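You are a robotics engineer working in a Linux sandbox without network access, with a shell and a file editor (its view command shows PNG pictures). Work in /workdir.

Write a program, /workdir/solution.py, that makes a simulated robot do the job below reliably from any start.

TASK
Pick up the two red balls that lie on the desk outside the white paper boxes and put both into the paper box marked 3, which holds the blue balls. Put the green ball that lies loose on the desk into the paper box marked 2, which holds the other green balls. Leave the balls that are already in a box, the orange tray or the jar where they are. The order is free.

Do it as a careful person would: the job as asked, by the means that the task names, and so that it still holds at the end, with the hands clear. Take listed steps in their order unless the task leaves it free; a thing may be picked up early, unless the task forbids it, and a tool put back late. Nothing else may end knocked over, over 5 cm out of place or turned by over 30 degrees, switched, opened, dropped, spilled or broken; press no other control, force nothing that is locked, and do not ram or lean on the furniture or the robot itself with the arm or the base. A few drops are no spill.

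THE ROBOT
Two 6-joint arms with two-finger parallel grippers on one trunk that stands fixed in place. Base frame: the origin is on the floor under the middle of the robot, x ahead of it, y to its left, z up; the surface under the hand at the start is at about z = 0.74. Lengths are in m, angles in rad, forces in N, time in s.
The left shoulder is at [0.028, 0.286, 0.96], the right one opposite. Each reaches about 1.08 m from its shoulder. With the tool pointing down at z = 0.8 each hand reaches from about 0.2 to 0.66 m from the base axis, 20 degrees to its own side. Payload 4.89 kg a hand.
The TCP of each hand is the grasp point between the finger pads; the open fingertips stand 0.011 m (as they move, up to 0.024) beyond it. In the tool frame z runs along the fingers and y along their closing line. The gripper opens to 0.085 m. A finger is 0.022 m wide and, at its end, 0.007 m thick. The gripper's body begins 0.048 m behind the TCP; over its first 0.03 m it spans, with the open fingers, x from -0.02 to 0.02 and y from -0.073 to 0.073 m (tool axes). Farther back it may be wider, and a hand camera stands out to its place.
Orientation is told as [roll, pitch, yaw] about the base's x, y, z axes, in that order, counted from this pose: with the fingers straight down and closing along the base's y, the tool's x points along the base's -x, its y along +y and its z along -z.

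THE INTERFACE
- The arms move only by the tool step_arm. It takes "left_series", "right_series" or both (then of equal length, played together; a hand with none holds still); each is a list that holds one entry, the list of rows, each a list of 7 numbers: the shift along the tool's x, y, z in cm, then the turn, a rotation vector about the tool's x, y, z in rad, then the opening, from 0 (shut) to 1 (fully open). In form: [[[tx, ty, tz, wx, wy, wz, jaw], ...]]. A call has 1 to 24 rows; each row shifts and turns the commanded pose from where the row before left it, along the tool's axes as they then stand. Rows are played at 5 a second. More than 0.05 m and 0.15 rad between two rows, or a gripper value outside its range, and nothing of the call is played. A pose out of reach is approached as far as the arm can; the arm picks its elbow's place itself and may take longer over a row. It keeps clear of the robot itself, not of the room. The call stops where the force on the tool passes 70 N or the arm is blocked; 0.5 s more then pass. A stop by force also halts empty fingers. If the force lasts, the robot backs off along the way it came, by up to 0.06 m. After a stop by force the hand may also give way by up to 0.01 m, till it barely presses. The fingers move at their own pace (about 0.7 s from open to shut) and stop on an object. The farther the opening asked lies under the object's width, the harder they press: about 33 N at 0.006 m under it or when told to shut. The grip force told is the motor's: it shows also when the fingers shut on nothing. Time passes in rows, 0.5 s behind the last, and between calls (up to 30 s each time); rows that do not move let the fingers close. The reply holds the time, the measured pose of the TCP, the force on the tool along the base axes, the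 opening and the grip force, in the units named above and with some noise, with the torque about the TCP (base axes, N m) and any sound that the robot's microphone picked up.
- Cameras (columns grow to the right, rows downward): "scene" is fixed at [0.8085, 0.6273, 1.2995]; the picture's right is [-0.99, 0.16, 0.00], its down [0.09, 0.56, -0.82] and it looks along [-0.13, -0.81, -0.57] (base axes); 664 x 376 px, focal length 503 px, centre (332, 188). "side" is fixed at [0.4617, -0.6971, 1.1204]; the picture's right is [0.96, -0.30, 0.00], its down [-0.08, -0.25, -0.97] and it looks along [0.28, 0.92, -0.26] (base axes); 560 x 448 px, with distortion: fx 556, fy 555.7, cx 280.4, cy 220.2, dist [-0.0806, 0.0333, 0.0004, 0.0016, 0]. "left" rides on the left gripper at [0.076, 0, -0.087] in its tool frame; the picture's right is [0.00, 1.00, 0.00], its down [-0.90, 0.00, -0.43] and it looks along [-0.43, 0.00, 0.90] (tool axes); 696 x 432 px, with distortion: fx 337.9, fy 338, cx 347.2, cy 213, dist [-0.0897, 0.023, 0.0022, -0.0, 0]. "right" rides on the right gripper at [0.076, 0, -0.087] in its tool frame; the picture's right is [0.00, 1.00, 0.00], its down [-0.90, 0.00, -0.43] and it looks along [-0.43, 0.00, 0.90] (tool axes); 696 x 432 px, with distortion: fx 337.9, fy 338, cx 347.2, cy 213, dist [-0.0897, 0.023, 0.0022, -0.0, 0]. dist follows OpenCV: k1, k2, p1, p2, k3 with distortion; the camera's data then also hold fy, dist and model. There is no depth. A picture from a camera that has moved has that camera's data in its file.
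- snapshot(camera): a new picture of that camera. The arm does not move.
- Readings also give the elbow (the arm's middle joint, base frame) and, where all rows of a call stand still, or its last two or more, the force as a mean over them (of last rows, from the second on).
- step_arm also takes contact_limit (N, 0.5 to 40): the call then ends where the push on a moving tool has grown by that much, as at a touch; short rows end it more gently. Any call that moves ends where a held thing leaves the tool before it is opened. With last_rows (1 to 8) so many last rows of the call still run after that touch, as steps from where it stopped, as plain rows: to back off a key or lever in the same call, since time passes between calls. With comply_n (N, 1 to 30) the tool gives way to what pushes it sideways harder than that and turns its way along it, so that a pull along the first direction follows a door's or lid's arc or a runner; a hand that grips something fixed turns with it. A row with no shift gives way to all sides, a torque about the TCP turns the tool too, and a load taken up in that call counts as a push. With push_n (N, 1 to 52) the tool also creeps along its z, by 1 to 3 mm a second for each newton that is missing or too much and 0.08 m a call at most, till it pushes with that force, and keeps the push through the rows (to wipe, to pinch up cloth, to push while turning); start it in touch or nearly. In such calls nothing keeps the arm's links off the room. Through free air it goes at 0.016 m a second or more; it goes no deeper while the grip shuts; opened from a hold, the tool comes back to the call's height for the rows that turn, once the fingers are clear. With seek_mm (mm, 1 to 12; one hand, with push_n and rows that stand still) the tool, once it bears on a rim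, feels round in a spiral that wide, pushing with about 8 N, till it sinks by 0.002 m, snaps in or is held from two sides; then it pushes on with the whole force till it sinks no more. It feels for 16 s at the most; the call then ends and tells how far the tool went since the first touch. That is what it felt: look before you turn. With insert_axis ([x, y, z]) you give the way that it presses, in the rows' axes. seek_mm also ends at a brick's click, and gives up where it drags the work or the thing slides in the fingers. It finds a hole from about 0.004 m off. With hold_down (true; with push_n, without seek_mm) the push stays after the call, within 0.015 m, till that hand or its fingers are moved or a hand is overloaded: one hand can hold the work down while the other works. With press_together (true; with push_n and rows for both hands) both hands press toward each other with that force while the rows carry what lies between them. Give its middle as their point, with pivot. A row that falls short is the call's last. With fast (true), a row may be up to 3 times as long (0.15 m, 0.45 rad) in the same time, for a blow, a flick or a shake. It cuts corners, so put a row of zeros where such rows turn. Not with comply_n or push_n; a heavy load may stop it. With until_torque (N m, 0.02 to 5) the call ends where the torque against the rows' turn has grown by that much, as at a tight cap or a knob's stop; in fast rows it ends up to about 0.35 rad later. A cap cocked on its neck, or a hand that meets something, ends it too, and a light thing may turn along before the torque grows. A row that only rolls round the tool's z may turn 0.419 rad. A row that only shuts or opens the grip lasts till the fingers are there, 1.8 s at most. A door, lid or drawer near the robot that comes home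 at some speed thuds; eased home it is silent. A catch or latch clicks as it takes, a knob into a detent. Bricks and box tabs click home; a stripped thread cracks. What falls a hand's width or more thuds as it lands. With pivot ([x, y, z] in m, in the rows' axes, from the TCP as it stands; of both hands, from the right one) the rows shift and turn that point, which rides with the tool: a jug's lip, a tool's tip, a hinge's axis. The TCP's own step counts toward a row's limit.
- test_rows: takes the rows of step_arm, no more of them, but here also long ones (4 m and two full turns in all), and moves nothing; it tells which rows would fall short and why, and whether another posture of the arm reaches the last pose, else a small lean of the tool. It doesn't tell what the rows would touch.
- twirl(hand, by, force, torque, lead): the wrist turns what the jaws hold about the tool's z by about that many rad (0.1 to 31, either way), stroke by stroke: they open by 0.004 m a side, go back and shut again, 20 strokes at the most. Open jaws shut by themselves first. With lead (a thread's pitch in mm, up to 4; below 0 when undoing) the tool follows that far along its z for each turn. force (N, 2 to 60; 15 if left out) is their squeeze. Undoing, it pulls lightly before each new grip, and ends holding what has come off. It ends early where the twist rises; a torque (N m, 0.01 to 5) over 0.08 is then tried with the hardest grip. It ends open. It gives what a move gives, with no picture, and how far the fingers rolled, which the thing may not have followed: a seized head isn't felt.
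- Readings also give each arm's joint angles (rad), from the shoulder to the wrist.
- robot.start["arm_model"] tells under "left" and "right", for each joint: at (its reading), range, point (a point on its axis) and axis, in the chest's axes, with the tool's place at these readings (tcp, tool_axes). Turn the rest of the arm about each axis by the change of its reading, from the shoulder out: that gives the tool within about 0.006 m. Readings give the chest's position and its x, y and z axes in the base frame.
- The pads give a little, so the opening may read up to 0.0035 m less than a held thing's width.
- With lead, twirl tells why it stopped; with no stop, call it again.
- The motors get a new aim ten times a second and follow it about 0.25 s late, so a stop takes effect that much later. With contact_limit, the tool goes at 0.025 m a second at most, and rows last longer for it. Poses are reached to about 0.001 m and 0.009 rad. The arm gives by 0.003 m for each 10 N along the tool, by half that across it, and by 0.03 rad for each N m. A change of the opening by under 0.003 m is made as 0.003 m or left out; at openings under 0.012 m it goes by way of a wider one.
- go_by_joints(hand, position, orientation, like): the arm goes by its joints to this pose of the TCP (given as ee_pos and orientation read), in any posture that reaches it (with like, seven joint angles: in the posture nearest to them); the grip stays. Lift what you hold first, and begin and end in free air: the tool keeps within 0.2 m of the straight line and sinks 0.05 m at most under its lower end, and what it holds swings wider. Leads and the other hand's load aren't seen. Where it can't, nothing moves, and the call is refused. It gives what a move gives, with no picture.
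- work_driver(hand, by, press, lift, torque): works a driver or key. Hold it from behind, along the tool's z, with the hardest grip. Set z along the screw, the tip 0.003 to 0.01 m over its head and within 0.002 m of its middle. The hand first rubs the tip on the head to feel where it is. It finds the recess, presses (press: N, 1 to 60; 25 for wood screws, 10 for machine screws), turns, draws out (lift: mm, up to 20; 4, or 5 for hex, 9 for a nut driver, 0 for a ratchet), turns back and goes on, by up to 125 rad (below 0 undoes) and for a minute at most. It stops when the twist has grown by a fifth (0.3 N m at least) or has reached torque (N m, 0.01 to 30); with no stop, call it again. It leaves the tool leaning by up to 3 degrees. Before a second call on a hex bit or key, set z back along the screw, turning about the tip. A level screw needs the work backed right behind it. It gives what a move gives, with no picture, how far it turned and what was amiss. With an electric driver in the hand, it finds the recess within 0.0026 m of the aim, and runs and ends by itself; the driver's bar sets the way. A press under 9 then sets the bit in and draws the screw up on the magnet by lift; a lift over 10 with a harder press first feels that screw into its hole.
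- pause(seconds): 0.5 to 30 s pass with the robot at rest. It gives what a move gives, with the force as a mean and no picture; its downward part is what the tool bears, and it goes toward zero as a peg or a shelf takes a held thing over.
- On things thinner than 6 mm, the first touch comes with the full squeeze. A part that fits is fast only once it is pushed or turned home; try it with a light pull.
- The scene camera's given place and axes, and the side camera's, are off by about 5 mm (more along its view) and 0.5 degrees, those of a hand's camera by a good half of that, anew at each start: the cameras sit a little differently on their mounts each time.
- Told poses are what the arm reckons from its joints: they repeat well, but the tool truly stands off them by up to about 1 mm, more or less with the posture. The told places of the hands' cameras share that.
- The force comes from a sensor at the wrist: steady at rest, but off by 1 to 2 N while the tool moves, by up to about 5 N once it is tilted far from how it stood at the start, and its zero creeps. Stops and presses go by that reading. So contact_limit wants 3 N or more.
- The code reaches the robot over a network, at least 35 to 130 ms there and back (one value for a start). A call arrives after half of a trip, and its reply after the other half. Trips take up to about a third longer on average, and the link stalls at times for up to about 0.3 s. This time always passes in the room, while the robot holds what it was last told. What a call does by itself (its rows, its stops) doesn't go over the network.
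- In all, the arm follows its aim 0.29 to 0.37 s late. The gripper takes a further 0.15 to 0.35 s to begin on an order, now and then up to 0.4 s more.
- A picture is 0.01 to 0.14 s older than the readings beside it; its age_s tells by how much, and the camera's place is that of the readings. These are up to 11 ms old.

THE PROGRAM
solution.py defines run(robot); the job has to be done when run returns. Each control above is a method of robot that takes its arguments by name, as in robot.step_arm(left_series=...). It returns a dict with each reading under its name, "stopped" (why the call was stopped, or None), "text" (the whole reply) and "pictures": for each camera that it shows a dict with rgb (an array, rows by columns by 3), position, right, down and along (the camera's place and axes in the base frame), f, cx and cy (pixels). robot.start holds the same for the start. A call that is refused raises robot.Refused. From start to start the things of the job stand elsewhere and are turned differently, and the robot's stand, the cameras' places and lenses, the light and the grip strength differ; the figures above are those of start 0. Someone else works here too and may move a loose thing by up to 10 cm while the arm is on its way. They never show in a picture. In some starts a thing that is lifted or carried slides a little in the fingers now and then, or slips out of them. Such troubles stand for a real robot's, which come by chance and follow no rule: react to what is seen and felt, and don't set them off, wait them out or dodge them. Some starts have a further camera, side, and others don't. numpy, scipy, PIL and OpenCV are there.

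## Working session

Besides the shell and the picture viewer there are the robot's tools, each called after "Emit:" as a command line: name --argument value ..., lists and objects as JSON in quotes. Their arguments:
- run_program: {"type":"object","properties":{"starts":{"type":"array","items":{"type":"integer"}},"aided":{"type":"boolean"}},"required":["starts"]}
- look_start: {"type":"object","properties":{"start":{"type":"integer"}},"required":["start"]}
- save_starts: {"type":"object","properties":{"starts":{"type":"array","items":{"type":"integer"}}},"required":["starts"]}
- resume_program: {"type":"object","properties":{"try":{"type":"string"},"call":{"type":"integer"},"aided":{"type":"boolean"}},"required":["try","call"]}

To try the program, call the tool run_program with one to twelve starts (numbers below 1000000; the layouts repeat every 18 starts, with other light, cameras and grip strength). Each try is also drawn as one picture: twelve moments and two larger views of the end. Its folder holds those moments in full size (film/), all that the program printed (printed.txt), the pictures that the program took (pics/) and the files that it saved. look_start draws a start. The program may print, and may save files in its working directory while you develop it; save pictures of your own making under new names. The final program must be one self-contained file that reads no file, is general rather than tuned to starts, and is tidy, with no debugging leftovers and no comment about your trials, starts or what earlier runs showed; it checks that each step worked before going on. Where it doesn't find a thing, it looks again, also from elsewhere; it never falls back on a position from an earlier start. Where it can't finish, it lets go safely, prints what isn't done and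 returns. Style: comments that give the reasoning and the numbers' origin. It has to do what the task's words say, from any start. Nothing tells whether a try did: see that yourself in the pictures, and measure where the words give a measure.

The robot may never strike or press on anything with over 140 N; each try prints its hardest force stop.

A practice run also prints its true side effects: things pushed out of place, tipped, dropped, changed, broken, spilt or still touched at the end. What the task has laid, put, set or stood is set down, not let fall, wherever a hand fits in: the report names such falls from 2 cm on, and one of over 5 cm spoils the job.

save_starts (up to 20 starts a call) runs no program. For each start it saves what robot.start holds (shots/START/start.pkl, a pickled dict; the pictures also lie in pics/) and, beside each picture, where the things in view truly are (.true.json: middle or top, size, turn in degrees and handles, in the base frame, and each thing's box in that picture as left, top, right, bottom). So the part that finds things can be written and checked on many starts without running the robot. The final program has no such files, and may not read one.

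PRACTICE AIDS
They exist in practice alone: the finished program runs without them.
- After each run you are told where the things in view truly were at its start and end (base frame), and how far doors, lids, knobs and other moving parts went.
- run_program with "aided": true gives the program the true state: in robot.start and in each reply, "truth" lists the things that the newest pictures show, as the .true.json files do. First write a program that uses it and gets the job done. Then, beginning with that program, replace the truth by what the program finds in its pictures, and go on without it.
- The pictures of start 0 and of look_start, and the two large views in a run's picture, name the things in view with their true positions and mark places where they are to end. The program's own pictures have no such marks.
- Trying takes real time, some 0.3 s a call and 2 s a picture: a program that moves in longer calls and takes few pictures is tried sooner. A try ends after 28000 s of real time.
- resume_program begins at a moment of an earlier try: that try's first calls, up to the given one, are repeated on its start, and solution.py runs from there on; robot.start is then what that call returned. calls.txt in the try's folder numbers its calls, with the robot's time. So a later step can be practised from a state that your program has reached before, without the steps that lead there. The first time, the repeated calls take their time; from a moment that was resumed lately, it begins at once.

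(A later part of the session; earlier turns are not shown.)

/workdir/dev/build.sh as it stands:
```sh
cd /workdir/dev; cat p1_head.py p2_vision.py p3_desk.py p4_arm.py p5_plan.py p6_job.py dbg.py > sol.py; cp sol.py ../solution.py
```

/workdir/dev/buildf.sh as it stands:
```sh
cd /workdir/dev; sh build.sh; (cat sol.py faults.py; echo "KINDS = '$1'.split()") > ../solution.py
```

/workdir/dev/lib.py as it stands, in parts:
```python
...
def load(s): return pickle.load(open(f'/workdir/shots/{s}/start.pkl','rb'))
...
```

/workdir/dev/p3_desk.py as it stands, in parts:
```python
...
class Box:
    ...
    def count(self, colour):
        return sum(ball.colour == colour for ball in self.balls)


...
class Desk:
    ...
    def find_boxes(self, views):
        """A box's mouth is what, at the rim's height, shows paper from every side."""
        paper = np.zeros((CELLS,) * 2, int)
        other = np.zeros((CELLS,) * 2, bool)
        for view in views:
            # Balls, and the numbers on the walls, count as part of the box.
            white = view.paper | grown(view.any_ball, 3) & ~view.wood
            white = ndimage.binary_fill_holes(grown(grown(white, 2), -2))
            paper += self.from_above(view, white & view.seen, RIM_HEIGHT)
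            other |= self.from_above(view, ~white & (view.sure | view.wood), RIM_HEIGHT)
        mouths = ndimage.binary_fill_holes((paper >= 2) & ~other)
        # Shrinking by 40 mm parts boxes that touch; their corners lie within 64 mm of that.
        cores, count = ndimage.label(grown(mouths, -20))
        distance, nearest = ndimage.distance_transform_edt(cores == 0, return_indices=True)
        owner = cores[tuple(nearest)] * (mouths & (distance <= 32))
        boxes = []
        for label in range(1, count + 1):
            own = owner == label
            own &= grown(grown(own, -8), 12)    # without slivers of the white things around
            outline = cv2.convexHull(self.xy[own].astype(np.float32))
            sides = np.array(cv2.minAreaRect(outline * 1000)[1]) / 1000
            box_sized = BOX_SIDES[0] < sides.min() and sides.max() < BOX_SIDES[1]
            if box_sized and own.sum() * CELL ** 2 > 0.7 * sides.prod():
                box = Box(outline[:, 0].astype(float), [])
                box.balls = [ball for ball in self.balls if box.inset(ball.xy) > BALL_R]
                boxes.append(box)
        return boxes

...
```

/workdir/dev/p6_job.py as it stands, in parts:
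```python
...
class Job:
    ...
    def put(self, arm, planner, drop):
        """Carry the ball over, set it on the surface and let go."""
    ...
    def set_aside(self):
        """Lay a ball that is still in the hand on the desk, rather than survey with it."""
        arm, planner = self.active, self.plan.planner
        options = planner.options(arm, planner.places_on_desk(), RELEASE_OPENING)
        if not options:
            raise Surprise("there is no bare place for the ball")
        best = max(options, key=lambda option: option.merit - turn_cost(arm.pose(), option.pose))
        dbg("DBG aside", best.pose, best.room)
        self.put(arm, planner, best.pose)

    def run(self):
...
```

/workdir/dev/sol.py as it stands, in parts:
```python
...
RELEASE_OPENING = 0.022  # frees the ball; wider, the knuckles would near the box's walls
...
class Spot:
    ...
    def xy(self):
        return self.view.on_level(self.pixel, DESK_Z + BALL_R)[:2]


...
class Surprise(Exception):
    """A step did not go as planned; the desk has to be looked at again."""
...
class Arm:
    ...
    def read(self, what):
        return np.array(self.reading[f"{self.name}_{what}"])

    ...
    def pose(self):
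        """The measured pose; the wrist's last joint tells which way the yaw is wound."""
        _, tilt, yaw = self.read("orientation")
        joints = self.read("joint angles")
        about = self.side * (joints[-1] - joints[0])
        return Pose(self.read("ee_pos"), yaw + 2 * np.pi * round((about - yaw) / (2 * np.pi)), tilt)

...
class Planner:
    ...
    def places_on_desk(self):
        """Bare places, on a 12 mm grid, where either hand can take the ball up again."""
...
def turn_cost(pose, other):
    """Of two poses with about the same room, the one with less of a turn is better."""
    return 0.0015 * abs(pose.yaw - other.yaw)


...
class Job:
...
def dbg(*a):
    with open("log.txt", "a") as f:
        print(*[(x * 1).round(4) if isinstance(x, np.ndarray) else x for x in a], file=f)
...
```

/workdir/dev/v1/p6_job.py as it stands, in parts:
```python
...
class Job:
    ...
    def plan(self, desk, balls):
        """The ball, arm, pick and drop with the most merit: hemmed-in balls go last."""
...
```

Emit:
run_program --starts '[14,9,7,0,15]'

```text
start 14: the program ran to its end; ended at 513 s after 221 calls; force stops 0; side effects: box was pushed out of place; box was pushed out of place; ball green was dropped, not set down; ball was let fall 8 cm into its place; picture: runs/011_start14/film.png
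truly, at the start (base frame, m): ball middle [0.869, -0.064, 0.748], turned 174.0 degrees; paper box middle [0.886, 0.078, 0.764], turned -135.0 degrees; ball middle [0.946, -0.121, 0.748], turned 169.0 degrees; ball middle [0.834, -0.056, 0.748], turned 3.0 degrees; paper box middle [0.723, 0.013, 0.764], turned -155.0 degrees; plastic bag middle [0.634, -0.474, 0.886]; large gear wheel middle [0.622, -0.435, 0.825], turned -90.0 degrees; joining pin middle [0.725, -0.422, 0.824], turned 24.0 degrees; insulating tape roll middle [0.663, -0.302, 0.749], turned -90.0 degrees; small gear wheel middle [0.687, -0.468, 0.825], turned -90.0 degrees; small model wheel middle [0.725, -0.453, 0.831], turned -90.0 degrees; whiteboard marker middle [0.692, -0.371, 0.749], turned -76.0 degrees; paper box middle [0.674, -0.144, 0.763], turned -145.0 degrees; ball middle [0.642, -0.14, 0.749], turned -90.0 degrees; marker cap middle [0.746, -0.359, 0.748], turned -76.0 degrees; square axle middle [0.792, -0.45, 0.834], turned -154.0 degrees
truly, at the end (base frame, m): ball middle [0.817, 0.076, 0.749], turned -145.0 degrees; paper box middle [0.831, 0.063, 0.764], turned -132.0 degrees; ball middle [0.813, 0.043, 0.749], turned 175.0 degrees; ball middle [0.734, -0.075, 0.749], turned -120.0 degrees; paper box middle [0.723, -0.039, 0.764], turned -153.0 degrees; plastic bag middle [0.634, -0.474, 0.886]; large gear wheel middle [0.622, -0.435, 0.825], turned -90.0 degrees; small gear wheel middle [0.687, -0.468, 0.825], turned -90.0 degrees; joining pin middle [0.725, -0.422, 0.824], turned 24.0 degrees; small model wheel middle [0.725, -0.453, 0.831], turned -90.0 degrees; square axle middle [0.792, -0.45, 0.834], turned -154.0 degrees; sorting tray middle [0.727, -0.578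, 0.84], turned -86.0 degrees; whiteboard marker middle [0.692, -0.371, 0.749], turned -76.0 degrees; insulating tape roll middle [0.663, -0.302, 0.749], turned -90.0 degrees; four-hole strut middle [0.811, -0.465, 0.834], turned 7.0 degrees; parts tub middle [0.727, -0.578, 0.805], turned -86.0 degrees
truly, parts that move: pen button slides from 0 (shut) to 6 (open) mm: -0 at the start, -0 to -0 on the way, -0 at the end; monitor input button slides from 0 (shut) to 1 (open) mm: -0 at the start, -0 to -0 on the way, -0 at the end; escape key slides from 0 (shut) to 3 (open) mm: -0 at the start, -0 to -0 on the way, -0 at the end; monitor dimmer button slides from 0 (shut) to 1 (open) mm: -0 at the start, -0 to -0 on the way, -0 at the end; grave key slides from 0 (shut) to 3 (open) mm: -0 at the start, -0 to -0 on the way, -0 at the end; monitor brighter button slides from 0 (shut) to 1 (open) mm: -0 at the start, -0 to -0 on the way, -0 at the end; tab key slides from 0 (shut) to 3 (open) mm: -0 at the start, -0 to -0 on the way, -0 at the end
Looking again: things near the ball are not as they were
Looking again: injected slip
Looking again: the red ball is not seen where it was
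Looking again: the place for the ball is not as it was
Looking again: the place for the ball is not as it was
Looking again: the place for the ball is not as it was
Looking again: the place for the ball is not as it was
Looking again: injected slip
The three balls are in their boxes.

start 9: the program ran to its end; ended at 637 s after 265 calls; force stops 0; side effects: box was pushed out of place; picture: runs/011_start9/film.png
truly, at the start (base frame, m): ball middle [0.97, -0.065, 0.748], turned 91.0 degrees; paper box middle [0.886, 0.128, 0.764], turned -135.0 degrees; ball middle [0.854, -0.057, 0.748], turned 138.0 degrees; ball middle [0.886, -0.053, 0.748], turned 6.0 degrees; paper box middle [0.723, 0.063, 0.764], turned -155.0 degrees; plastic bag middle [0.634, -0.424, 0.886]; large gear wheel middle [0.622, -0.385, 0.825], turned -90.0 degrees; joining pin middle [0.725, -0.372, 0.824], turned 24.0 degrees; small gear wheel middle [0.687, -0.418, 0.825], turned -90.0 degrees; joining pin middle [0.743, -0.362, 0.824], turned 70.0 degrees; small model wheel middle [0.725, -0.403, 0.831], turned -90.0 degrees; insulating tape roll middle [0.663, -0.252, 0.749], turned -90.0 degrees; three-hole strut middle [0.752, -0.406, 0.826], turned -86.0 degrees; three-hole strut middle [0.788, -0.379, 0.826], turned -8.0 degrees; whiteboard marker middle [0.692, -0.321, 0.749], turned -76.0 degrees; square axle middle [0.792, -0.4, 0.834], turned -154.0 degrees
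truly, at the end (base frame, m): ball middle [0.88, 0.165, 0.749], turned 59.0 degrees; paper box middle [0.897, 0.135, 0.764], turned -130.0 degrees; ball middle [0.918, 0.12, 0.749], turned -43.0 degrees; ball middle [0.766, 0.032, 0.749], turned 23.0 degrees; paper box middle [0.774, 0.038, 0.764], turned -161.0 degrees; plastic bag middle [0.634, -0.424, 0.886]; large gear wheel middle [0.622, -0.385, 0.825], turned -90.0 degrees; small gear wheel middle [0.687, -0.418, 0.825], turned -90.0 degrees; small model wheel middle [0.725, -0.403, 0.831], turned -90.0 degrees; joining pin middle [0.743, -0.362, 0.824], turned 70.0 degrees; five-hole strut middle [0.645, -0.559, 0.826], turned 7.0 degrees; three-hole strut middle [0.752, -0.406, 0.826], turned -86.0 degrees; sorting tray middle [0.727, -0.528, 0.84], turned -86.0 degrees; five-hole strut middle [0.646, -0.575, 0.826], turned 10.0 degrees; square axle middle [0.792, -0.4, 0.834], turned -154.0 degrees; three-hole strut middle [0.788, -0.379, 0.826], turned -8.0 degrees
truly, parts that move: grave key slides from 0 (shut) to 3 (open) mm: -0 at the start, -0 to -0 on the way, -0 at the end; escape key slides from 0 (shut) to 3 (open) mm: -0 at the start, -0 to -0 on the way, -0 at the end; tab key slides from 0 (shut) to 3 (open) mm: -0 at the start, -0 to -0 on the way, -0 at the end; monitor input button slides from 0 (shut) to 1 (open) mm: -0 at the start, -0 to -0 on the way, -0 at the end; caps lock key slides from 0 (shut) to 3 (open) mm: -0 at the start, -0 to -0 on the way, -0 at the end; monitor dimmer button slides from 0 (shut) to 1 (open) mm: -0 at the start, -0 to -0 on the way, -0 at the end; pen button slides from 0 (shut) to 6 (open) mm: -0 at the start, -0 to -0 on the way, -0 at the end; control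 key slides from 0 (shut) to 3 (open) mm: -0 at the start, -0 to -0 on the way, -0 at the end
Looking again: the place for the ball is not as it was
Looking again: the right hand did not get there: stopped in row 10 (right hand): the force on the tool changed by as much as was asked; the commanded pose now lies on the row's line, as far along as the tool got
Looking again: the place for the ball is not as it was
Looking again: injected slip
Looking again: the red ball is not seen where it was
Looking again: the place for the ball is not as it was
Looking again: injected slip
The three balls are in their boxes.

start 7: the program ran to its end; ended at 541 s after 234 calls; force stops 0; side effects: ball green was dropped, not set down; ball was let fall 7 cm into its place; picture: runs/011_start7/film.png
truly, at the start (base frame, m): ball middle [0.91, -0.074, 0.748], turned 54.0 degrees; paper box middle [0.886, 0.128, 0.764], turned -135.0 degrees; ball middle [0.874, -0.07, 0.748], turned -77.0 degrees; ball middle [0.911, -0.013, 0.748], turned -89.0 degrees; paper box middle [0.723, 0.063, 0.764], turned -155.0 degrees; plastic bag middle [0.634, -0.424, 0.886]; large gear wheel middle [0.622, -0.385, 0.825], turned -90.0 degrees; joining pin middle [0.725, -0.372, 0.824], turned 24.0 degrees; insulating tape roll middle [0.663, -0.252, 0.749], turned -90.0 degrees; small model wheel middle [0.725, -0.403, 0.831], turned -90.0 degrees; small gear wheel middle [0.687, -0.418, 0.825], turned -90.0 degrees; paper box middle [0.674, -0.094, 0.763], turned -145.0 degrees; whiteboard marker middle [0.692, -0.321, 0.749], turned -76.0 degrees; three-hole strut middle [0.752, -0.406, 0.826], turned -86.0 degrees; ball middle [0.642, -0.09, 0.749], turned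 -90.0 degrees; marker cap middle [0.746, -0.309, 0.748], turned -76.0 degrees
truly, at the end (base frame, m): ball middle [0.879, 0.106, 0.749], turned 76.0 degrees; paper box middle [0.86, 0.122, 0.764], turned -136.0 degrees; ball middle [0.84, 0.133, 0.749], turned 101.0 degrees; ball middle [0.748, -0.001, 0.749], turned -61.0 degrees; paper box middle [0.731, 0.022, 0.764], turned -150.0 degrees; plastic bag middle [0.634, -0.424, 0.886]; large gear wheel middle [0.622, -0.385, 0.825], turned -90.0 degrees; small gear wheel middle [0.687, -0.418, 0.825], turned -90.0 degrees; small model wheel middle [0.725, -0.403, 0.831], turned -90.0 degrees; joining pin middle [0.725, -0.372, 0.824], turned 24.0 degrees; five-hole strut middle [0.644, -0.543, 0.826], turned 4.0 degrees; joining pin middle [0.743, -0.362, 0.824], turned 70.0 degrees; five-hole strut middle [0.645, -0.559, 0.826], turned 7.0 degrees; three-hole strut middle [0.752, -0.406, 0.826], turned -86.0 degrees; sorting tray middle [0.727, -0.528, 0.84], turned -86.0 degrees; five-hole strut middle [0.646, -0.575, 0.826], turned 10.0 degrees
truly, parts that move: monitor input button slides from 0 (shut) to 1 (open) mm: -0 at the start, -0 to -0 on the way, -0 at the end; escape key slides from 0 (shut) to 3 (open) mm: -0 at the start, -0 to -0 on the way, -0 at the end; pen button slides from 0 (shut) to 6 (open) mm: -0 at the start, -0 to -0 on the way, -0 at the end; grave key slides from 0 (shut) to 3 (open) mm: -0 at the start, -0 to -0 on the way, -0 at the end; control key slides from 0 (shut) to 3 (open) mm: -0 at the start, -0 to -0 on the way, -0 at the end
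Looking again: the place for the ball is not as it was
Looking again: the place for the ball is not as it was
Looking again: the place for the ball is not as it was
Looking again: injected slip
Looking again: the red ball is not seen where it was
Looking again: the place for the ball is not as it was
Looking again: injected slip
The three balls are in their boxes.

start 0: the program ran to its end; ended at 611 s after 257 calls; force stops 0; side effects: none; picture: runs/011_start0/film.png
truly, at the start (base frame, m): ball middle [0.81, -0.124, 0.748], turned -84.0 degrees; paper box middle [0.886, 0.128, 0.764], turned -135.0 degrees; ball middle [0.83, 0.013, 0.748], turned 112.0 degrees; ball middle [0.857, -0.075, 0.748], turned -92.0 degrees; paper box middle [0.723, 0.063, 0.764], turned -155.0 degrees; plastic bag middle [0.634, -0.424, 0.886]; large gear wheel middle [0.622, -0.385, 0.825], turned -90.0 degrees; pen button middle [0.604, 0.097, 0.745], slid to -0.0 (shut 0.0, open 0.006); ballpoint pen middle [0.659, 0.113, 0.745], turned 108.0 degrees; joining pin middle [0.725, -0.372, 0.824], turned 24.0 degrees; joining pin middle [0.743, -0.362, 0.824], turned 70.0 degrees; small gear wheel middle [0.687, -0.418, 0.825], turned -90.0 degrees; small model wheel middle [0.725, -0.403, 0.831], turned -90.0 degrees; three-hole strut middle [0.752, -0.406, 0.826], turned -86.0 degrees; insulating tape roll middle [0.663, -0.252, 0.749], turned -90.0 degrees; three-hole strut middle [0.788, -0.379, 0.826], turned -8.0 degrees
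truly, at the end (base frame, m): ball middle [0.884, 0.078, 0.749], turned -112.0 degrees; paper box middle [0.872, 0.098, 0.764], turned -152.0 degrees; ball middle [0.849, 0.084, 0.749], turned -116.0 degrees; ball middle [0.737, 0.097, 0.749], turned -137.0 degrees; paper box middle [0.733, 0.097, 0.764], turned -143.0 degrees; plastic bag middle [0.634, -0.424, 0.886]; large gear wheel middle [0.622, -0.385, 0.825], turned -90.0 degrees; small model wheel middle [0.725, -0.403, 0.831], turned -90.0 degrees; joining pin middle [0.725, -0.372, 0.824], turned 24.0 degrees; joining pin middle [0.743, -0.362, 0.824], turned 70.0 degrees; sorting tray middle [0.727, -0.528, 0.84], turned -86.0 degrees; square axle middle [0.792, -0.4, 0.834], turned -154.0 degrees; joining pin middle [0.806, -0.384, 0.832], turned -35.0 degrees; whiteboard marker middle [0.692, -0.321, 0.749], turned -76.0 degrees; parts tub middle [0.727, -0.528, 0.805], turned -86.0 degrees; four-hole strut middle [0.811, -0.415, 0.834], turned 7.0 degrees
truly, parts that move: pen button slides from 0 (shut) to 6 (open) mm: -0 at the start, -0 to -0 on the way, -0 at the end; escape key slides from 0 (shut) to 3 (open) mm: -0 at the start, -0 to -0 on the way, -0 at the end; grave key slides from 0 (shut) to 3 (open) mm: -0 at the start, -0 to -0 on the way, -0 at the end; tab key slides from 0 (shut) to 3 (open) mm: -0 at the start, -0 to -0 on the way, -0 at the end; monitor input button slides from 0 (shut) to 1 (open) mm: -0 at the start, -0 to -0 on the way, -0 at the end; caps lock key slides from 0 (shut) to 3 (open) mm: -0 at the start, -0 to -0 on the way, -0 at the end; control key slides from 0 (shut) to 3 (open) mm: -0 at the start, -0 to -0 on the way, -0 at the end
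Looking again: the place for the ball is not as it was
Looking again: injected slip
Looking again: the red ball is not seen where it was
Looking again: the place for the ball is not as it was
Looking again: injected slip
The three balls are in their boxes.

start 15: the program ran to its end; ended at 634 s after 265 calls; force stops 0; side effects: none; picture: runs/011_start15/film.png
truly, at the start (base frame, m): ball middle [0.968, -0.075, 0.748], turned -67.0 degrees; paper box middle [0.936, 0.078, 0.764], turned -135.0 degrees; ball middle [0.89, -0.134, 0.748], turned 4.0 degrees; ball middle [0.951, -0.129, 0.748], turned -135.0 degrees; paper box middle [0.773, 0.013, 0.764], turned -155.0 degrees; plastic bag middle [0.684, -0.474, 0.886]; large gear wheel middle [0.672, -0.435, 0.825], turned -90.0 degrees; small gear wheel middle [0.737, -0.468, 0.825], turned -90.0 degrees; joining pin middle [0.775, -0.422, 0.824], turned 24.0 degrees; small model wheel middle [0.775, -0.453, 0.831], turned -90.0 degrees; joining pin middle [0.793, -0.412, 0.824], turned 70.0 degrees; three-hole strut middle [0.802, -0.456, 0.826], turned -86.0 degrees; three-hole strut middle [0.838, -0.429, 0.826], turned -8.0 degrees; square axle middle [0.842, -0.451, 0.834], turned -154.0 degrees; joining pin middle [0.838, -0.461, 0.829], turned 6.0 degrees; joining pin middle [0.856, -0.434, 0.832], turned -35.0 degrees
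truly, at the end (base frame, m): ball middle [0.921, 0.108, 0.749], turned -83.0 degrees; paper box middle [0.936, 0.078, 0.764], turned -135.0 degrees; ball middle [0.946, 0.063, 0.749], turned 3.0 degrees; ball middle [0.751, 0.016, 0.749], turned -9.0 degrees; paper box middle [0.744, 0.019, 0.764], turned -155.0 degrees; plastic bag middle [0.684, -0.474, 0.886]; large gear wheel middle [0.672, -0.435, 0.825], turned -90.0 degrees; small gear wheel middle [0.737, -0.468, 0.825], turned -90.0 degrees; joining pin middle [0.775, -0.422, 0.824], turned 24.0 degrees; small model wheel middle [0.775, -0.453, 0.831], turned -90.0 degrees; joining pin middle [0.793, -0.412, 0.824], turned 70.0 degrees; insulating tape roll middle [0.713, -0.303, 0.749], turned -90.0 degrees; whiteboard marker middle [0.742, -0.371, 0.749], turned -76.0 degrees; sorting tray middle [0.777, -0.578, 0.84], turned -86.0 degrees; square axle middle [0.842, -0.451, 0.834], turned -154.0 degrees; joining pin middle [0.856, -0.434, 0.832], turned -35.0 degrees
truly, parts that move: pen button slides from 0 (shut) to 6 (open) mm: -0 at the start, -0 to -0 on the way, -0 at the end; escape key slides from 0 (shut) to 3 (open) mm: -0 at the start, -0 to -0 on the way, -0 at the end; grave key slides from 0 (shut) to 3 (open) mm: -0 at the start, -0 to -0 on the way, -0 at the end; tab key slides from 0 (shut) to 3 (open) mm: -0 at the start, -0 to -0 on the way, -0 at the end; one key slides from 0 (shut) to 3 (open) mm: -0 at the start, -0 to -0 on the way, -0 at the end; caps lock key slides from 0 (shut) to 3 (open) mm: -0 at the start, -0 to -0 on the way, -0 at the end; monitor input button slides from 0 (shut) to 1 (open) mm: -0 at the start, -0 to -0 on the way, -0 at the end; monitor dimmer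 button slides from 0 (shut) to 1 (open) mm: -0 at the start, -0 to -0 on the way, -0 at the end
Looking again: the place for the ball is not as it was
Looking again: the place for the ball is not as it was
Looking again: the place for the ball is not as it was
Looking again: injected slip
Looking again: the green ball is not seen where it was
Looking again: the place for the ball is not as it was
Looking again: injected slip
The three balls are in their boxes.
```

```bash
cd /workdir; sh dev/build.sh; for s in 14 7 15; do echo "== $s"; grep -vE "DBG above|DBG touch|DBG shut|before release|DBG plans|DBG aim" runs/011_start$s/log.txt | sed 's/DBG //; s/np.float64//g; s/array//g' | cut -c1-330 | head -40; done
```

```text
== 14
[ 0.841 -0.008] [('r', 0.6403, -0.141), ('rL', 0.8681, -0.0645), ('g', 0.714, -0.0162), ('g', 0.7311, 0.0301), ('gL', 0.8334, -0.0565), ('b', 0.8757, 0.073), ('b', 0.897, 0.0942), ('rL', 0.9452, -0.1211)] ['r', 'gg', 'bb', '']
plan green [ 0.833 -0.056] right y0.16 t0.00 y1.13 t0.00 room 7.2 [0.721 0.008 0.765]
FAULT box
FAULT box by [-0.0061 -0.0533]
changed area cm2 9.36
SURPRISE things near the ball are not as they were
[ 0.841 -0.008] [('r', 0.6371, -0.1454), ('rL', 0.8679, -0.0645), ('rL', 0.9447, -0.1213), ('g', 0.7149, -0.0655), ('g', 0.7298, -0.0149), ('gL', 0.8332, -0.0564), ('b', 0.8758, 0.0728), ('b', 0.8971, 0.0939)] ['r', 'gg', 'bb', '']
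plan green [ 0.833 -0.056] left y-3.04 t0.00 y-1.88 t0.00 room 9.0 [ 0.721 -0.04   0.765]
FAULT slip
changed area cm2 0.00
FAULT dropped at [ 0.7711 -0.0477  0.8496] 2
SURPRISE injected slip
[ 0.841 -0.008] [('rL', 0.9452, -0.1215), ('g', 0.7295, -0.0152), ('g', 0.7331, -0.0755), ('g', 0.7146, -0.0658), ('b', 0.8972, 0.0943), ('b', 0.8759, 0.0732), ('rL', 0.8681, -0.0646), ('r', 0.6366, -0.1461)] ['r', 'ggg', 'bb', '']
plan red [ 0.868 -0.065] left y-0.88 t-0.18 y-0.84 t0.00 room 5.0 [0.897 0.06  0.765]
FAULT ball
FAULT ball to [ 0.8305 -0.0579]
changed area cm2 0.00
changed area cm2 0.00
SURPRISE the red ball is not seen where it was
[ 0.841 -0.008] [('r', 0.6365, -0.1459), ('rL', 0.8322, -0.0578), ('g', 0.7147, -0.0655), ('g', 0.7295, -0.0149), ('g', 0.7329, -0.075), ('b', 0.8759, 0.0731), ('b', 0.8972, 0.0942), ('rL', 0.945, -0.1213)] ['r', 'ggg', 'bb', '']
plan red [ 0.832 -0.058] left y-0.41 t0.00 y-0.84 t0.00 room 5.0 [0.897 0.06  0.765]
FAULT box
FAULT box by [-0.0593  0.004 ]
changed area cm2 0.36
unknown ball [('blue', ([0.854, 0.082])), ('blue', ([0.837, 0.062]))]
SURPRISE the place for the ball is not as it was
aside Pose(position=([ 0.81650926, -0.00790016,  0.76546521]), yaw=(0.25516689747476773), tilt=(0.0)) 0.012
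changed area cm2 8.92
SURPRISE the place for the ball is not as it was
aside Pose(position=([0.79250926, 0.04009984, 0.76546521]), yaw=(0.30512854431822634), tilt=(0.0)) 0.012
changed area cm2 19.16
SURPRISE the place for the ball is not as it was
aside Pose(position=([0.75650926, 0.07609984, 0.76546521]), yaw=(0.768957550111415), tilt=(0.0)) 0.012
changed area cm2 11.28
SURPRISE the place for the ball is not as it was
aside Pose(position=([ 0.79250926, -0.10390016,  0.76546521]), yaw=(2.1692624631945767), tilt=(0.0)) 0.011649111
changed area cm2 0.00
[ 0.841 -0.008] [('r', 0.6355, -0.1462), ('rL', 0.7923, -0.1054), ('g', 0.7143, -0.0655), ('g', 0.7291, -0.0147), ('g', 0.733, -0.0752), ('b', 0.8349, 0.0628), ('b', 0.8521, 0.0829), ('rL', 0.9455, -0.1216)] ['r', 'ggg', 'bb', '']
plan red [ 0.792 -0.105] left y2.17 t0.00 y2.48 t0.00 room 6.2 [0.817 0.08  0.765]
FAULT lift
== 7
[0.844 0.029] [('r', 0.639, -0.0908), ('g', 0.7136, 0.0336), ('g', 0.7312, 0.0799), ('gL', 0.9104, -0.0146), ('b', 0.8759, 0.1223), ('b', 0.8975, 0.1433), ('rL', 0.8727, -0.072), ('rL', 0.9089, -0.0758)] ['r', 'gg', 'bb', '']
plan green [ 0.91  -0.015] right y1.02 t-0.18 y1.19 t0.00 room 7.5 [0.724 0.057 0.765]
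FAULT box
FAULT box by [ 0.0006 -0.0398]
changed area cm2 0.00
unknown ball [('green', ([ 0.72 , -0.001])), ('green', ([0.735, 0.048]))]
SURPRISE the place for the ball is not as it was
aside Pose(position=([ 0.7595661 , -0.03064639,  0.76546521]), yaw=(1.5466084438916377), tilt=(0.0)) 0.011931998
unknown ball [('red', ([ 0.637, -0.091])), ('red', ([ 0.91 , -0.077])), ('red', ([ 0.873, -0.072])), ('green', ([0.72 , 0.001]))]
SURPRISE the place for the ball is not as it was
aside Pose(position=([ 0.8195661 , -0.00664639,  0.76546521]), yaw=(1.5493470625535037), tilt=(0.0)) 0.012
changed area cm2 6.28
SURPRISE the place for the ball is not as it was
aside Pose(position=([ 0.7955661 , -0.06664639,  0.76546521]), yaw=(1.5191456803991294), tilt=(0.0)) 0.012
changed area cm2 0.00
[0.844 0.029] [('rL', 0.9091, -0.0758), ('rL', 0.8729, -0.0719), ('r', 0.6393, -0.0914), ('gL', 0.7941, -0.0686), ('g', 0.735, 0.0479), ('g', 0.7205, -0.0003), ('b', 0.897, 0.1434), ('b', 0.8755, 0.1223)] ['r', 'gg', 'bb', '']
plan green [ 0.794 -0.069] right y-1.76 t0.00 y-1.75 t0.00 room 7.5 [0.732 0.025 0.765]
FAULT slip
changed area cm2 0.00
FAULT dropped at [0.732  0.0247 0.8504] 6
SURPRISE injected slip
[0.844 0.029] [('r', 0.6399, -0.0908), ('rL', 0.8724, -0.0718), ('rL', 0.9086, -0.0756), ('g', 0.7207, -0.0001), ('g', 0.7352, 0.0479), ('g', 0.7472, -0.002), ('b', 0.8755, 0.1219), ('b', 0.897, 0.1429)] ['r', 'ggg', 'bb', '']
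plan red [ 0.872 -0.072] left y-0.76 t-0.18 y-0.79 t0.00 room 6.2 [0.9   0.109 0.765]
FAULT ball
FAULT ball to [0.8296 0.0114]
changed area cm2 0.00
changed area cm2 0.00
SURPRISE the red ball is not seen where it was
[0.844 0.029] [('r', 0.6397, -0.091), ('rL', 0.8252, 0.0106), ('g', 0.7207, -0.0002), ('g', 0.7353, 0.048), ('g', 0.7474, -0.002), ('b', 0.8756, 0.1222), ('b', 0.8971, 0.1433), ('rL', 0.909, -0.0756)] ['r', 'ggg', 'bb', '']
plan red [ 0.909 -0.076] left y-1.23 t-0.42 y-0.79 t0.00 room 6.2 [0.9   0.109 0.765]
FAULT box
FAULT box by [-0.0225  0.0022]
changed area cm2 0.00
unknown ball [('red', ([0.827, 0.012])), ('green', ([0.736, 0.048])), ('green', ([ 0.749, -0.002])), ('blue', ([0.875, 0.138])), ('blue', ([0.855, 0.117]))]
SURPRISE the place for the ball is not as it was
aside Pose(position=([ 0.8075661 , -0.06664639,  0.76546521]), yaw=(-0.8023607825074084), tilt=(0.0)) 0.012
changed area cm2 0.00
[0.844 0.029] [('r', 0.6399, -0.0909), ('rL', 0.8036, -0.0646), ('rL', 0.8249, 0.0105), ('g', 0.7207, -0.0002), ('g', 0.7351, 0.0479), ('g', 0.7473, -0.002), ('b', 0.8541, 0.1167), ('b', 0.8737, 0.137)] ['r', 'ggg', 'bb', '']
plan red [ 0.804 -0.065] left y2.33 t0.00 y2.32 t0.00 room 5.3 [0.88  0.105 0.765]
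FAULT lift
== 15
[ 0.888 -0.019] [('r', 0.6913, -0.1384), ('rL', 0.8897, -0.133), ('rL', 0.9676, -0.074), ('g', 0.7645, -0.0143), ('g', 0.7819, 0.0321), ('b', 0.9262, 0.0745), ('b', 0.9475, 0.0956), ('gL', 0.9509, -0.1281)] ['r', 'gg', 'bb', '']
plan green [ 0.951 -0.128] right y-1.99 t0.12 y-2.01 t0.00 room 7.5 [0.772 0.009 0.765]
FAULT box
FAULT box by [-0.0101 -0.0257]
changed area cm2 0.00
unknown ball [('red', ([ 0.891, -0.134])), ('green', ([0.775, 0.013]))]
SURPRISE the place for the ball is not as it was
aside Pose(position=([ 0.81565909, -0.0786202 ,  0.76546521]), yaw=(-1.6536354372765787), tilt=(0.0)) 0.012
changed area cm2 11.24
SURPRISE the place for the ball is not as it was
aside Pose(position=([ 0.87565909, -0.0546202 ,  0.76546521]), yaw=(-1.6415103685018972), tilt=(0.0)) 0.012
changed area cm2 1.16
SURPRISE the place for the ball is not as it was
aside Pose(position=([ 0.83965909, -0.1266202 ,  0.76546521]), yaw=(-2.07867004689631), tilt=(0.0)) 0.012
changed area cm2 0.00
[ 0.888 -0.019] [('r', 0.6919, -0.1385), ('rL', 0.8902, -0.1328), ('rL', 0.968, -0.0741), ('g', 0.7574, -0.033), ('g', 0.7746, 0.0142), ('gL', 0.8384, -0.1267), ('b', 0.9262, 0.0743), ('b', 0.9475, 0.0954)] ['r', 'gg', 'bb', '']
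plan green [ 0.838 -0.127] right y-2.20 t0.00 y-1.79 t0.00 room 7.9 [ 0.764 -0.011  0.765]
FAULT slip
changed area cm2 0.00
FAULT dropped at [ 0.7956 -0.0594  0.8493] 3
SURPRISE injected slip
[ 0.888 -0.019] [('r', 0.6915, -0.1384), ('rL', 0.89, -0.1331), ('rL', 0.9678, -0.0741), ('g', 0.757, -0.0328), ('g', 0.7741, 0.0145), ('gL', 0.8151, -0.0922), ('b', 0.9263, 0.0745), ('b', 0.9476, 0.0955)] ['r', 'gg', 'bb', '']
plan green [ 0.815 -0.092] right y1.45 t0.00 y1.33 t0.00 room 4.7 [ 0.764 -0.011  0.765]
FAULT ball
FAULT ball to [ 0.8877 -0.0826]
changed area cm2 0.00
changed area cm2 0.00
SURPRISE the green ball is not seen where it was
[ 0.888 -0.019] [('r', 0.6915, -0.1386), ('rL', 0.8903, -0.1331), ('rL', 0.9679, -0.0739), ('g', 0.7569, -0.0327), ('g', 0.7742, 0.0146), ('gL', 0.8889, -0.0797), ('b', 0.9263, 0.0747), ('b', 0.9477, 0.0958)] ['r', 'gg', 'bb', '']
plan green [ 0.889 -0.08 ] right y1.20 t0.00 y1.21 t0.00 room 7.2 [ 0.768 -0.011  0.765]
FAULT box
FAULT box by [-0.0183  0.0247]
changed area cm2 0.00
unknown ball [('red', ([ 0.892, -0.133])), ('red', ([ 0.97 , -0.074])), ('green', ([ 0.743, -0.005]))]
SURPRISE the place for the ball is not as it was
aside Pose(position=([0.87543797, 0.00505211, 0.76608079]), yaw=(0.9771932863801785), tilt=(-0.06)) 0.012
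changed area cm2 0.00
[ 0.888 -0.019] [('r', 0.6916, -0.1383), ('rL', 0.8901, -0.1329), ('rL', 0.9677, -0.0739), ('g', 0.7423, -0.0067), ('g', 0.7588, 0.0402), ('gL', 0.874, 0.005), ('b', 0.9262, 0.0743), ('b', 0.9475, 0.0953)] ['r', 'gg', 'bb', '']
plan green [0.874 0.005] right y-2.07 t0.06 y-1.99 t0.00 room 7.5 [0.752 0.017 0.765]
FAULT lift
```

```bash
cd /workdir/dev; python3 - <<'E'
def sub(f,a,b):
    s=open(f).read(); assert s.count(a)==1,(f,a,s.count(a)); open(f,'w').write(s.replace(a,b))
sub('p6_job.py','''        """Lay a ball that is still in the hand on the desk, rather than survey with it."""
        arm, planner = self.active, self.plan.planner
        options = planner.options(arm, planner.places_on_desk(), RELEASE_OPENING)
        if not options:
            raise Surprise("there is no bare place for the ball")
        best = max(options, key=lambda option: option.merit - turn_cost(arm.pose(), option.pose))
        dbg("DBG aside", best.pose, best.room)
        self.put(arm, planner, best.pose)
''','''        """Lay down a ball that is still in the hand, rather than survey with it.

        The map is out of date by now, so the place that the ball came from is the surest.
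        """
        arm, planner, place = self.active, self.plan.planner, self.plan.pick
        if any(pose is place for pose in self.failed):
            options = planner.options(arm, planner.places_on_desk(), RELEASE_OPENING)
            if not options:
                raise Surprise("there is no bare place for the ball")
            place = max(options, key=lambda option: option.merit - turn_cost(place, option.pose)).pose
        dbg("DBG aside", place)
        self.put(arm, planner, place)
''')
sub('p3_desk.py','''            outline = cv2.convexHull(self.xy[own].astype(np.float32))
''','''            if not own.any():
                continue
            outline = cv2.convexHull(self.xy[own].astype(np.float32))
''')
E
sh build.sh; cat rp.py; ls /workdir/shots | tr '\n' ' '
```

```text
"""Replay helpers: views from a run folder."""
import json,glob,os,re,cv2,numpy as np,importlib,sys
import sol as S
from lib import load
CAM=np.array([[0,1,0],[-0.9,0,-0.43],[-0.43,0,0.9]],float)
def pic(f):
    p=json.load(open(f[:-4]+'.json')); p['rgb']=cv2.imread(f)[...,::-1].copy(); return p
def tool_of(p,s,name,f):
    d=os.path.dirname(os.path.dirname(f))
    q=json.load(open(sorted(glob.glob(d+'/pics/*_'+name+'.json'))[1]))
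    dx,dy,yaw,tilt=S.SURVEY[name][0]; R=S.tool_axes(yaw,tilt); tcp=np.r_[middle(d)+(dx,dy),S.SURVEY_Z]
    A0=np.array([q[k] for k in('right','down','along')]); A=np.array([p[k] for k in('right','down','along')])
    C=A0@R; off=(np.array(q['position'])-tcp)@R
    assert np.linalg.norm(off-[.076,0,-.087])<.03,off
    Rt=A.T@C
    return np.array(p['position'])-Rt@off,Rt
def view(f,opening=0.085):
    name=f[:-4].split('_')[-1]; s=int(re.search(r'start(\d+)',f).group(1)); p=pic(f)
    pos,R=tool_of(p,s,name,f)
    v=S.View(name,p,[part@R.T+pos for part in S.finger_parts(opening)+[S.PALM]]); v.rgb=p['rgb']; v.tcp=pos; v.file=f
    lens=np.array([[p["f"],0,p["cx"]],[0,p.get("fy",p["f"]),p["cy"]],[0,0,1]])
    v.und=cv2.remap(p['rgb'],*cv2.initUndistortRectifyMap(lens,np.array(p['dist']),None,v.lens,v.size,cv2.CV_32FC1),cv2.INTER_LINEAR)
    return v
def surveys(d):
    fs=[f for f in sorted(glob.glob(d+'/pics/*.png')) if not os.path.basename(f).startswith('000') and re.search('left|right',f)]
    out=[];cur=[]
    for f in fs:
        p=json.load(open(f[:-4]+'.json'))
        if p['position'][2]>1.03: cur.append(f)
        else: cur=[]
        if len(cur)==6: out.append(cur);cur=[]
    return out
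def desk(fs,middle):
    V=[view(f) for f in fs]; b=S.find_balls(V)
    for n in('left','right'):
        e=S.calibrate(n,b)
        for v in V:
            if v.camera==n: v.correct(e)
    return S.Desk(V,np.array(middle)),V
def middle(d):
    for l in open(d+'/log.txt'):
        m=re.match(r"DBG \[([^\]]*)\] \[",l)
        if m: return np.array(m.group(1).split(),float)
class Rob:
    def __init__(s,n): s.start=load(n%18)
0 1 10 11 12 13 14 15 16 17 2 3 4 5 6 7 8 9 
```

Emit:
save_starts --starts '[1000,1001,1002,1003,1004,1005,1006,1007,1008,1009,1010,1011,1012,1013,1014,1015,1016,1017,1018,1019]'

```text
shots/1000: start.pkl, pics/000_scene.true.json, pics/000_right.true.json, pics/000_left.true.json, pics/000_side.true.json
shots/1001: start.pkl, pics/000_scene.true.json, pics/000_right.true.json, pics/000_left.true.json, pics/000_side.true.json
shots/1002: start.pkl, pics/000_scene.true.json, pics/000_right.true.json, pics/000_left.true.json, pics/000_side.true.json
shots/1003: start.pkl, pics/000_scene.true.json, pics/000_right.true.json, pics/000_left.true.json, pics/000_side.true.json
shots/1004: start.pkl, pics/000_scene.true.json, pics/000_right.true.json, pics/000_left.true.json, pics/000_side.true.json
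shots/1005: start.pkl, pics/000_scene.true.json, pics/000_right.true.json, pics/000_left.true.json, pics/000_side.true.json
shots/1006: start.pkl, pics/000_scene.true.json, pics/000_right.true.json, pics/000_left.true.json, pics/000_side.true.json
shots/1007: start.pkl, pics/000_scene.true.json, pics/000_right.true.json, pics/000_left.true.json, pics/000_side.true.json
shots/1008: start.pkl, pics/000_scene.true.json, pics/000_right.true.json, pics/000_left.true.json, pics/000_side.true.json
shots/1009: start.pkl, pics/000_scene.true.json, pics/000_right.true.json, pics/000_left.true.json, pics/000_side.true.json
shots/1010: start.pkl, pics/000_scene.true.json, pics/000_right.true.json, pics/000_left.true.json, pics/000_side.true.json
shots/1011: start.pkl, pics/000_scene.true.json, pics/000_right.true.json, pics/000_left.true.json, pics/000_side.true.json
shots/1012: start.pkl, pics/000_scene.true.json, pics/000_right.true.json, pics/000_left.true.json, pics/000_side.true.json
shots/1013: start.pkl, pics/000_scene.true.json, pics/000_right.true.json, pics/000_left.true.json, pics/000_side.true.json
shots/1014: start.pkl, pics/000_scene.true.json, pics/000_right.true.json, pics/000_left.true.json, pics/000_side.true.json
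shots/1015: start.pkl, pics/000_scene.true.json, pics/000_right.true.json, pics/000_left.true.json, pics/000_side.true.json
shots/1016: start.pkl, pics/000_scene.true.json, pics/000_right.true.json, pics/000_left.true.json, pics/000_side.true.json
shots/1017: start.pkl, pics/000_scene.true.json, pics/000_right.true.json, pics/000_left.true.json, pics/000_side.true.json
shots/1018: start.pkl, pics/000_scene.true.json, pics/000_right.true.json, pics/000_left.true.json, pics/000_side.true.json
shots/1019: start.pkl, pics/000_scene.true.json, pics/000_right.true.json, pics/000_left.true.json, pics/000_side.true.json
```

Emit:
save_starts --starts '[1020,1021,1022,1023,1024,1025,1026,1027,1028,1029,1030,1031,1032,1033,1034,1035,1036,1037,1038,1039]'

```text
shots/1020: start.pkl, pics/000_scene.true.json, pics/000_right.true.json, pics/000_left.true.json, pics/000_side.true.json
shots/1021: start.pkl, pics/000_scene.true.json, pics/000_right.true.json, pics/000_left.true.json, pics/000_side.true.json
shots/1022: start.pkl, pics/000_scene.true.json, pics/000_right.true.json, pics/000_left.true.json, pics/000_side.true.json
shots/1023: start.pkl, pics/000_scene.true.json, pics/000_right.true.json, pics/000_left.true.json, pics/000_side.true.json
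shots/1024: start.pkl, pics/000_scene.true.json, pics/000_right.true.json, pics/000_left.true.json, pics/000_side.true.json
shots/1025: start.pkl, pics/000_scene.true.json, pics/000_right.true.json, pics/000_left.true.json, pics/000_side.true.json
shots/1026: start.pkl, pics/000_scene.true.json, pics/000_right.true.json, pics/000_left.true.json, pics/000_side.true.json
shots/1027: start.pkl, pics/000_scene.true.json, pics/000_right.true.json, pics/000_left.true.json, pics/000_side.true.json
shots/1028: start.pkl, pics/000_scene.true.json, pics/000_right.true.json, pics/000_left.true.json, pics/000_side.true.json
shots/1029: start.pkl, pics/000_scene.true.json, pics/000_right.true.json, pics/000_left.true.json, pics/000_side.true.json
shots/1030: start.pkl, pics/000_scene.true.json, pics/000_right.true.json, pics/000_left.true.json, pics/000_side.true.json
shots/1031: start.pkl, pics/000_scene.true.json, pics/000_right.true.json, pics/000_left.true.json, pics/000_side.true.json
shots/1032: start.pkl, pics/000_scene.true.json, pics/000_right.true.json, pics/000_left.true.json, pics/000_side.true.json
shots/1033: start.pkl, pics/000_scene.true.json, pics/000_right.true.json, pics/000_left.true.json, pics/000_side.true.json
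shots/1034: start.pkl, pics/000_scene.true.json, pics/000_right.true.json, pics/000_left.true.json, pics/000_side.true.json
shots/1035: start.pkl, pics/000_scene.true.json, pics/000_right.true.json, pics/000_left.true.json, pics/000_side.true.json
shots/1036: start.pkl, pics/000_scene.true.json, pics/000_right.true.json, pics/000_left.true.json, pics/000_side.true.json
shots/1037: start.pkl, pics/000_scene.true.json, pics/000_right.true.json, pics/000_left.true.json, pics/000_side.true.json
shots/1038: start.pkl, pics/000_scene.true.json, pics/000_right.true.json, pics/000_left.true.json, pics/000_side.true.json
shots/1039: start.pkl, pics/000_scene.true.json, pics/000_right.true.json, pics/000_left.true.json, pics/000_side.true.json
```

Emit:
save_starts --starts '[1040,1041,1042,1043,1044,1045,1046,1047,1048,1049,1050,1051,1052,1053,1054,1055,1056,1057,1058,1059]'

```text
shots/1040: start.pkl, pics/000_scene.true.json, pics/000_right.true.json, pics/000_left.true.json, pics/000_side.true.json
shots/1041: start.pkl, pics/000_scene.true.json, pics/000_right.true.json, pics/000_left.true.json, pics/000_side.true.json
shots/1042: start.pkl, pics/000_scene.true.json, pics/000_right.true.json, pics/000_left.true.json, pics/000_side.true.json
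shots/1043: start.pkl, pics/000_scene.true.json, pics/000_right.true.json, pics/000_left.true.json, pics/000_side.true.json
shots/1044: start.pkl, pics/000_scene.true.json, pics/000_right.true.json, pics/000_left.true.json, pics/000_side.true.json
shots/1045: start.pkl, pics/000_scene.true.json, pics/000_right.true.json, pics/000_left.true.json, pics/000_side.true.json
shots/1046: start.pkl, pics/000_scene.true.json, pics/000_right.true.json, pics/000_left.true.json, pics/000_side.true.json
shots/1047: start.pkl, pics/000_scene.true.json, pics/000_right.true.json, pics/000_left.true.json, pics/000_side.true.json
shots/1048: start.pkl, pics/000_scene.true.json, pics/000_right.true.json, pics/000_left.true.json, pics/000_side.true.json
shots/1049: start.pkl, pics/000_scene.true.json, pics/000_right.true.json, pics/000_left.true.json, pics/000_side.true.json
shots/1050: start.pkl, pics/000_scene.true.json, pics/000_right.true.json, pics/000_left.true.json, pics/000_side.true.json
shots/1051: start.pkl, pics/000_scene.true.json, pics/000_right.true.json, pics/000_left.true.json, pics/000_side.true.json
shots/1052: start.pkl, pics/000_scene.true.json, pics/000_right.true.json, pics/000_left.true.json, pics/000_side.true.json
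shots/1053: start.pkl, pics/000_scene.true.json, pics/000_right.true.json, pics/000_left.true.json, pics/000_side.true.json
shots/1054: start.pkl, pics/000_scene.true.json, pics/000_right.true.json, pics/000_left.true.json, pics/000_side.true.json
shots/1055: start.pkl, pics/000_scene.true.json, pics/000_right.true.json, pics/000_left.true.json, pics/000_side.true.json
shots/1056: start.pkl, pics/000_scene.true.json, pics/000_right.true.json, pics/000_left.true.json, pics/000_side.true.json
shots/1057: start.pkl, pics/000_scene.true.json, pics/000_right.true.json, pics/000_left.true.json, pics/000_side.true.json
shots/1058: start.pkl, pics/000_scene.true.json, pics/000_right.true.json, pics/000_left.true.json, pics/000_side.true.json
shots/1059: start.pkl, pics/000_scene.true.json, pics/000_right.true.json, pics/000_left.true.json, pics/000_side.true.json
```

```bash
cd /workdir/dev; cat > t13.py <<'E'
import pickle,glob,json,numpy as np,sol as S
from multiprocessing import Pool
S.dbg=lambda *a:None
class R: pass
def one(n):
    r=R(); r.start=pickle.load(open(f'/workdir/shots/{n}/start.pkl','rb'))
    T=json.load(open(f'/workdir/shots/{n}/pics/000_scene.true.json'))
    T=T if isinstance(T,list) else T.get('things',T)
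    b=[t for t in T if 'paper box' in str(t.get('name',t.get('what')))]
    b3=np.array(b[0]['middle'][:2])
    shift=b3-(0.886,0.128)
    m=S.Job(r).middle
    r.start['pictures'].pop('side',None)
    m2=S.Job(r).middle
    return n,*(m-shift),*(m2-shift),*shift
A=np.array(Pool(2).map(one,list(range(18))+list(range(1000,1060))))
np.set_printoptions(precision=3,suppress=True)
print('min',A.min(0));print('max',A.max(0));print('mean',A.mean(0));print('std',A.std(0))
for c in (1,2,3,4):
    o=np.argsort(A[:,c]); print(c,A[o[:3]][:,[0,c]].ravel(),A[o[-3:]][:,[0,c]].ravel())
E
head -c 500 ../shots/1000/pics/000_scene.true.json; echo; timeout 560 python3 t13.py
```

```text
{"time_s": 0.0, "things": [{"name": "ball", "centre": [0.84, -0.158, 0.748], "size": [0.015, 0.015, 0.015], "yaw": 97.0, "tilt": 0, "foot_top_z": [0.74, 0.755], "box": [224, 224, 233, 233]}, {"name": "paper box", "centre": [0.936, 0.078, 0.764], "size": [0.121, 0.116, 0.048], "yaw": -135.0, "tilt": 0, "foot_top_z": [0.74, 0.788], "box": [204, 298, 301, 376]}, {"name": "ball", "centre": [0.963, -0.051, 0.748], "size": [0.015, 0.015, 0.015], "yaw": 27.0, "tilt": 0, "foot_top_z": [0.74, 0.755], "bomultiprocessing.pool.RemoteTraceback: 
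"""
Traceback (most recent call last):
  File "/workdir/dev/t13.py", line 10, in one
    b3=np.array(b[0]['middle'][:2])
                ~~~~^^^^^^^^^^
KeyError: 'middle'
"""

The above exception was the direct cause of the following exception:

Traceback (most recent call last):
  File "/workdir/dev/t13.py", line 16, in <module>
    A=np.array(Pool(2).map(one,list(range(18))+list(range(1000,1060))))
               ~~~~~~~~~~~^^^^^^^^^^^^^^^^^^^^^^^^^^^^^^^^^^^^^^^^^^^^
KeyError: 'middle'
```

```bash
cd /workdir/dev; sed -i "s/b\[0\]\['middle'\]/b[0]['centre']/" t13.py; timeout 570 python3 t13.py
```

```text
min [ 0.     0.772 -0.037  0.762 -0.037 -0.05  -0.1  ]
max [1059.       0.865    0.066    0.855    0.066    0.05     0.001]
mean [793.885   0.813   0.026   0.811   0.026  -0.006  -0.04 ]
std [430.448   0.026   0.019   0.026   0.02    0.035   0.03 ]
1 [   1.       0.772 1009.       0.775 1028.       0.776] [   5.       0.854 1017.       0.856 1035.       0.865]
2 [1018.      -0.037    9.      -0.031 1026.      -0.011] [1014.       0.059 1027.       0.062 1022.       0.066]
3 [1026.       0.762 1009.       0.766    1.       0.772] [1031.       0.852    5.       0.854 1001.       0.855]
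4 [1018.      -0.037 1026.      -0.034    9.      -0.031] [1014.       0.059 1027.       0.062 1022.       0.066]
```

```bash
cd /workdir; sh dev/buildf.sh "box none box none"; tail -1 solution.py
```

```text
KINDS = 'box none box none'.split()
```

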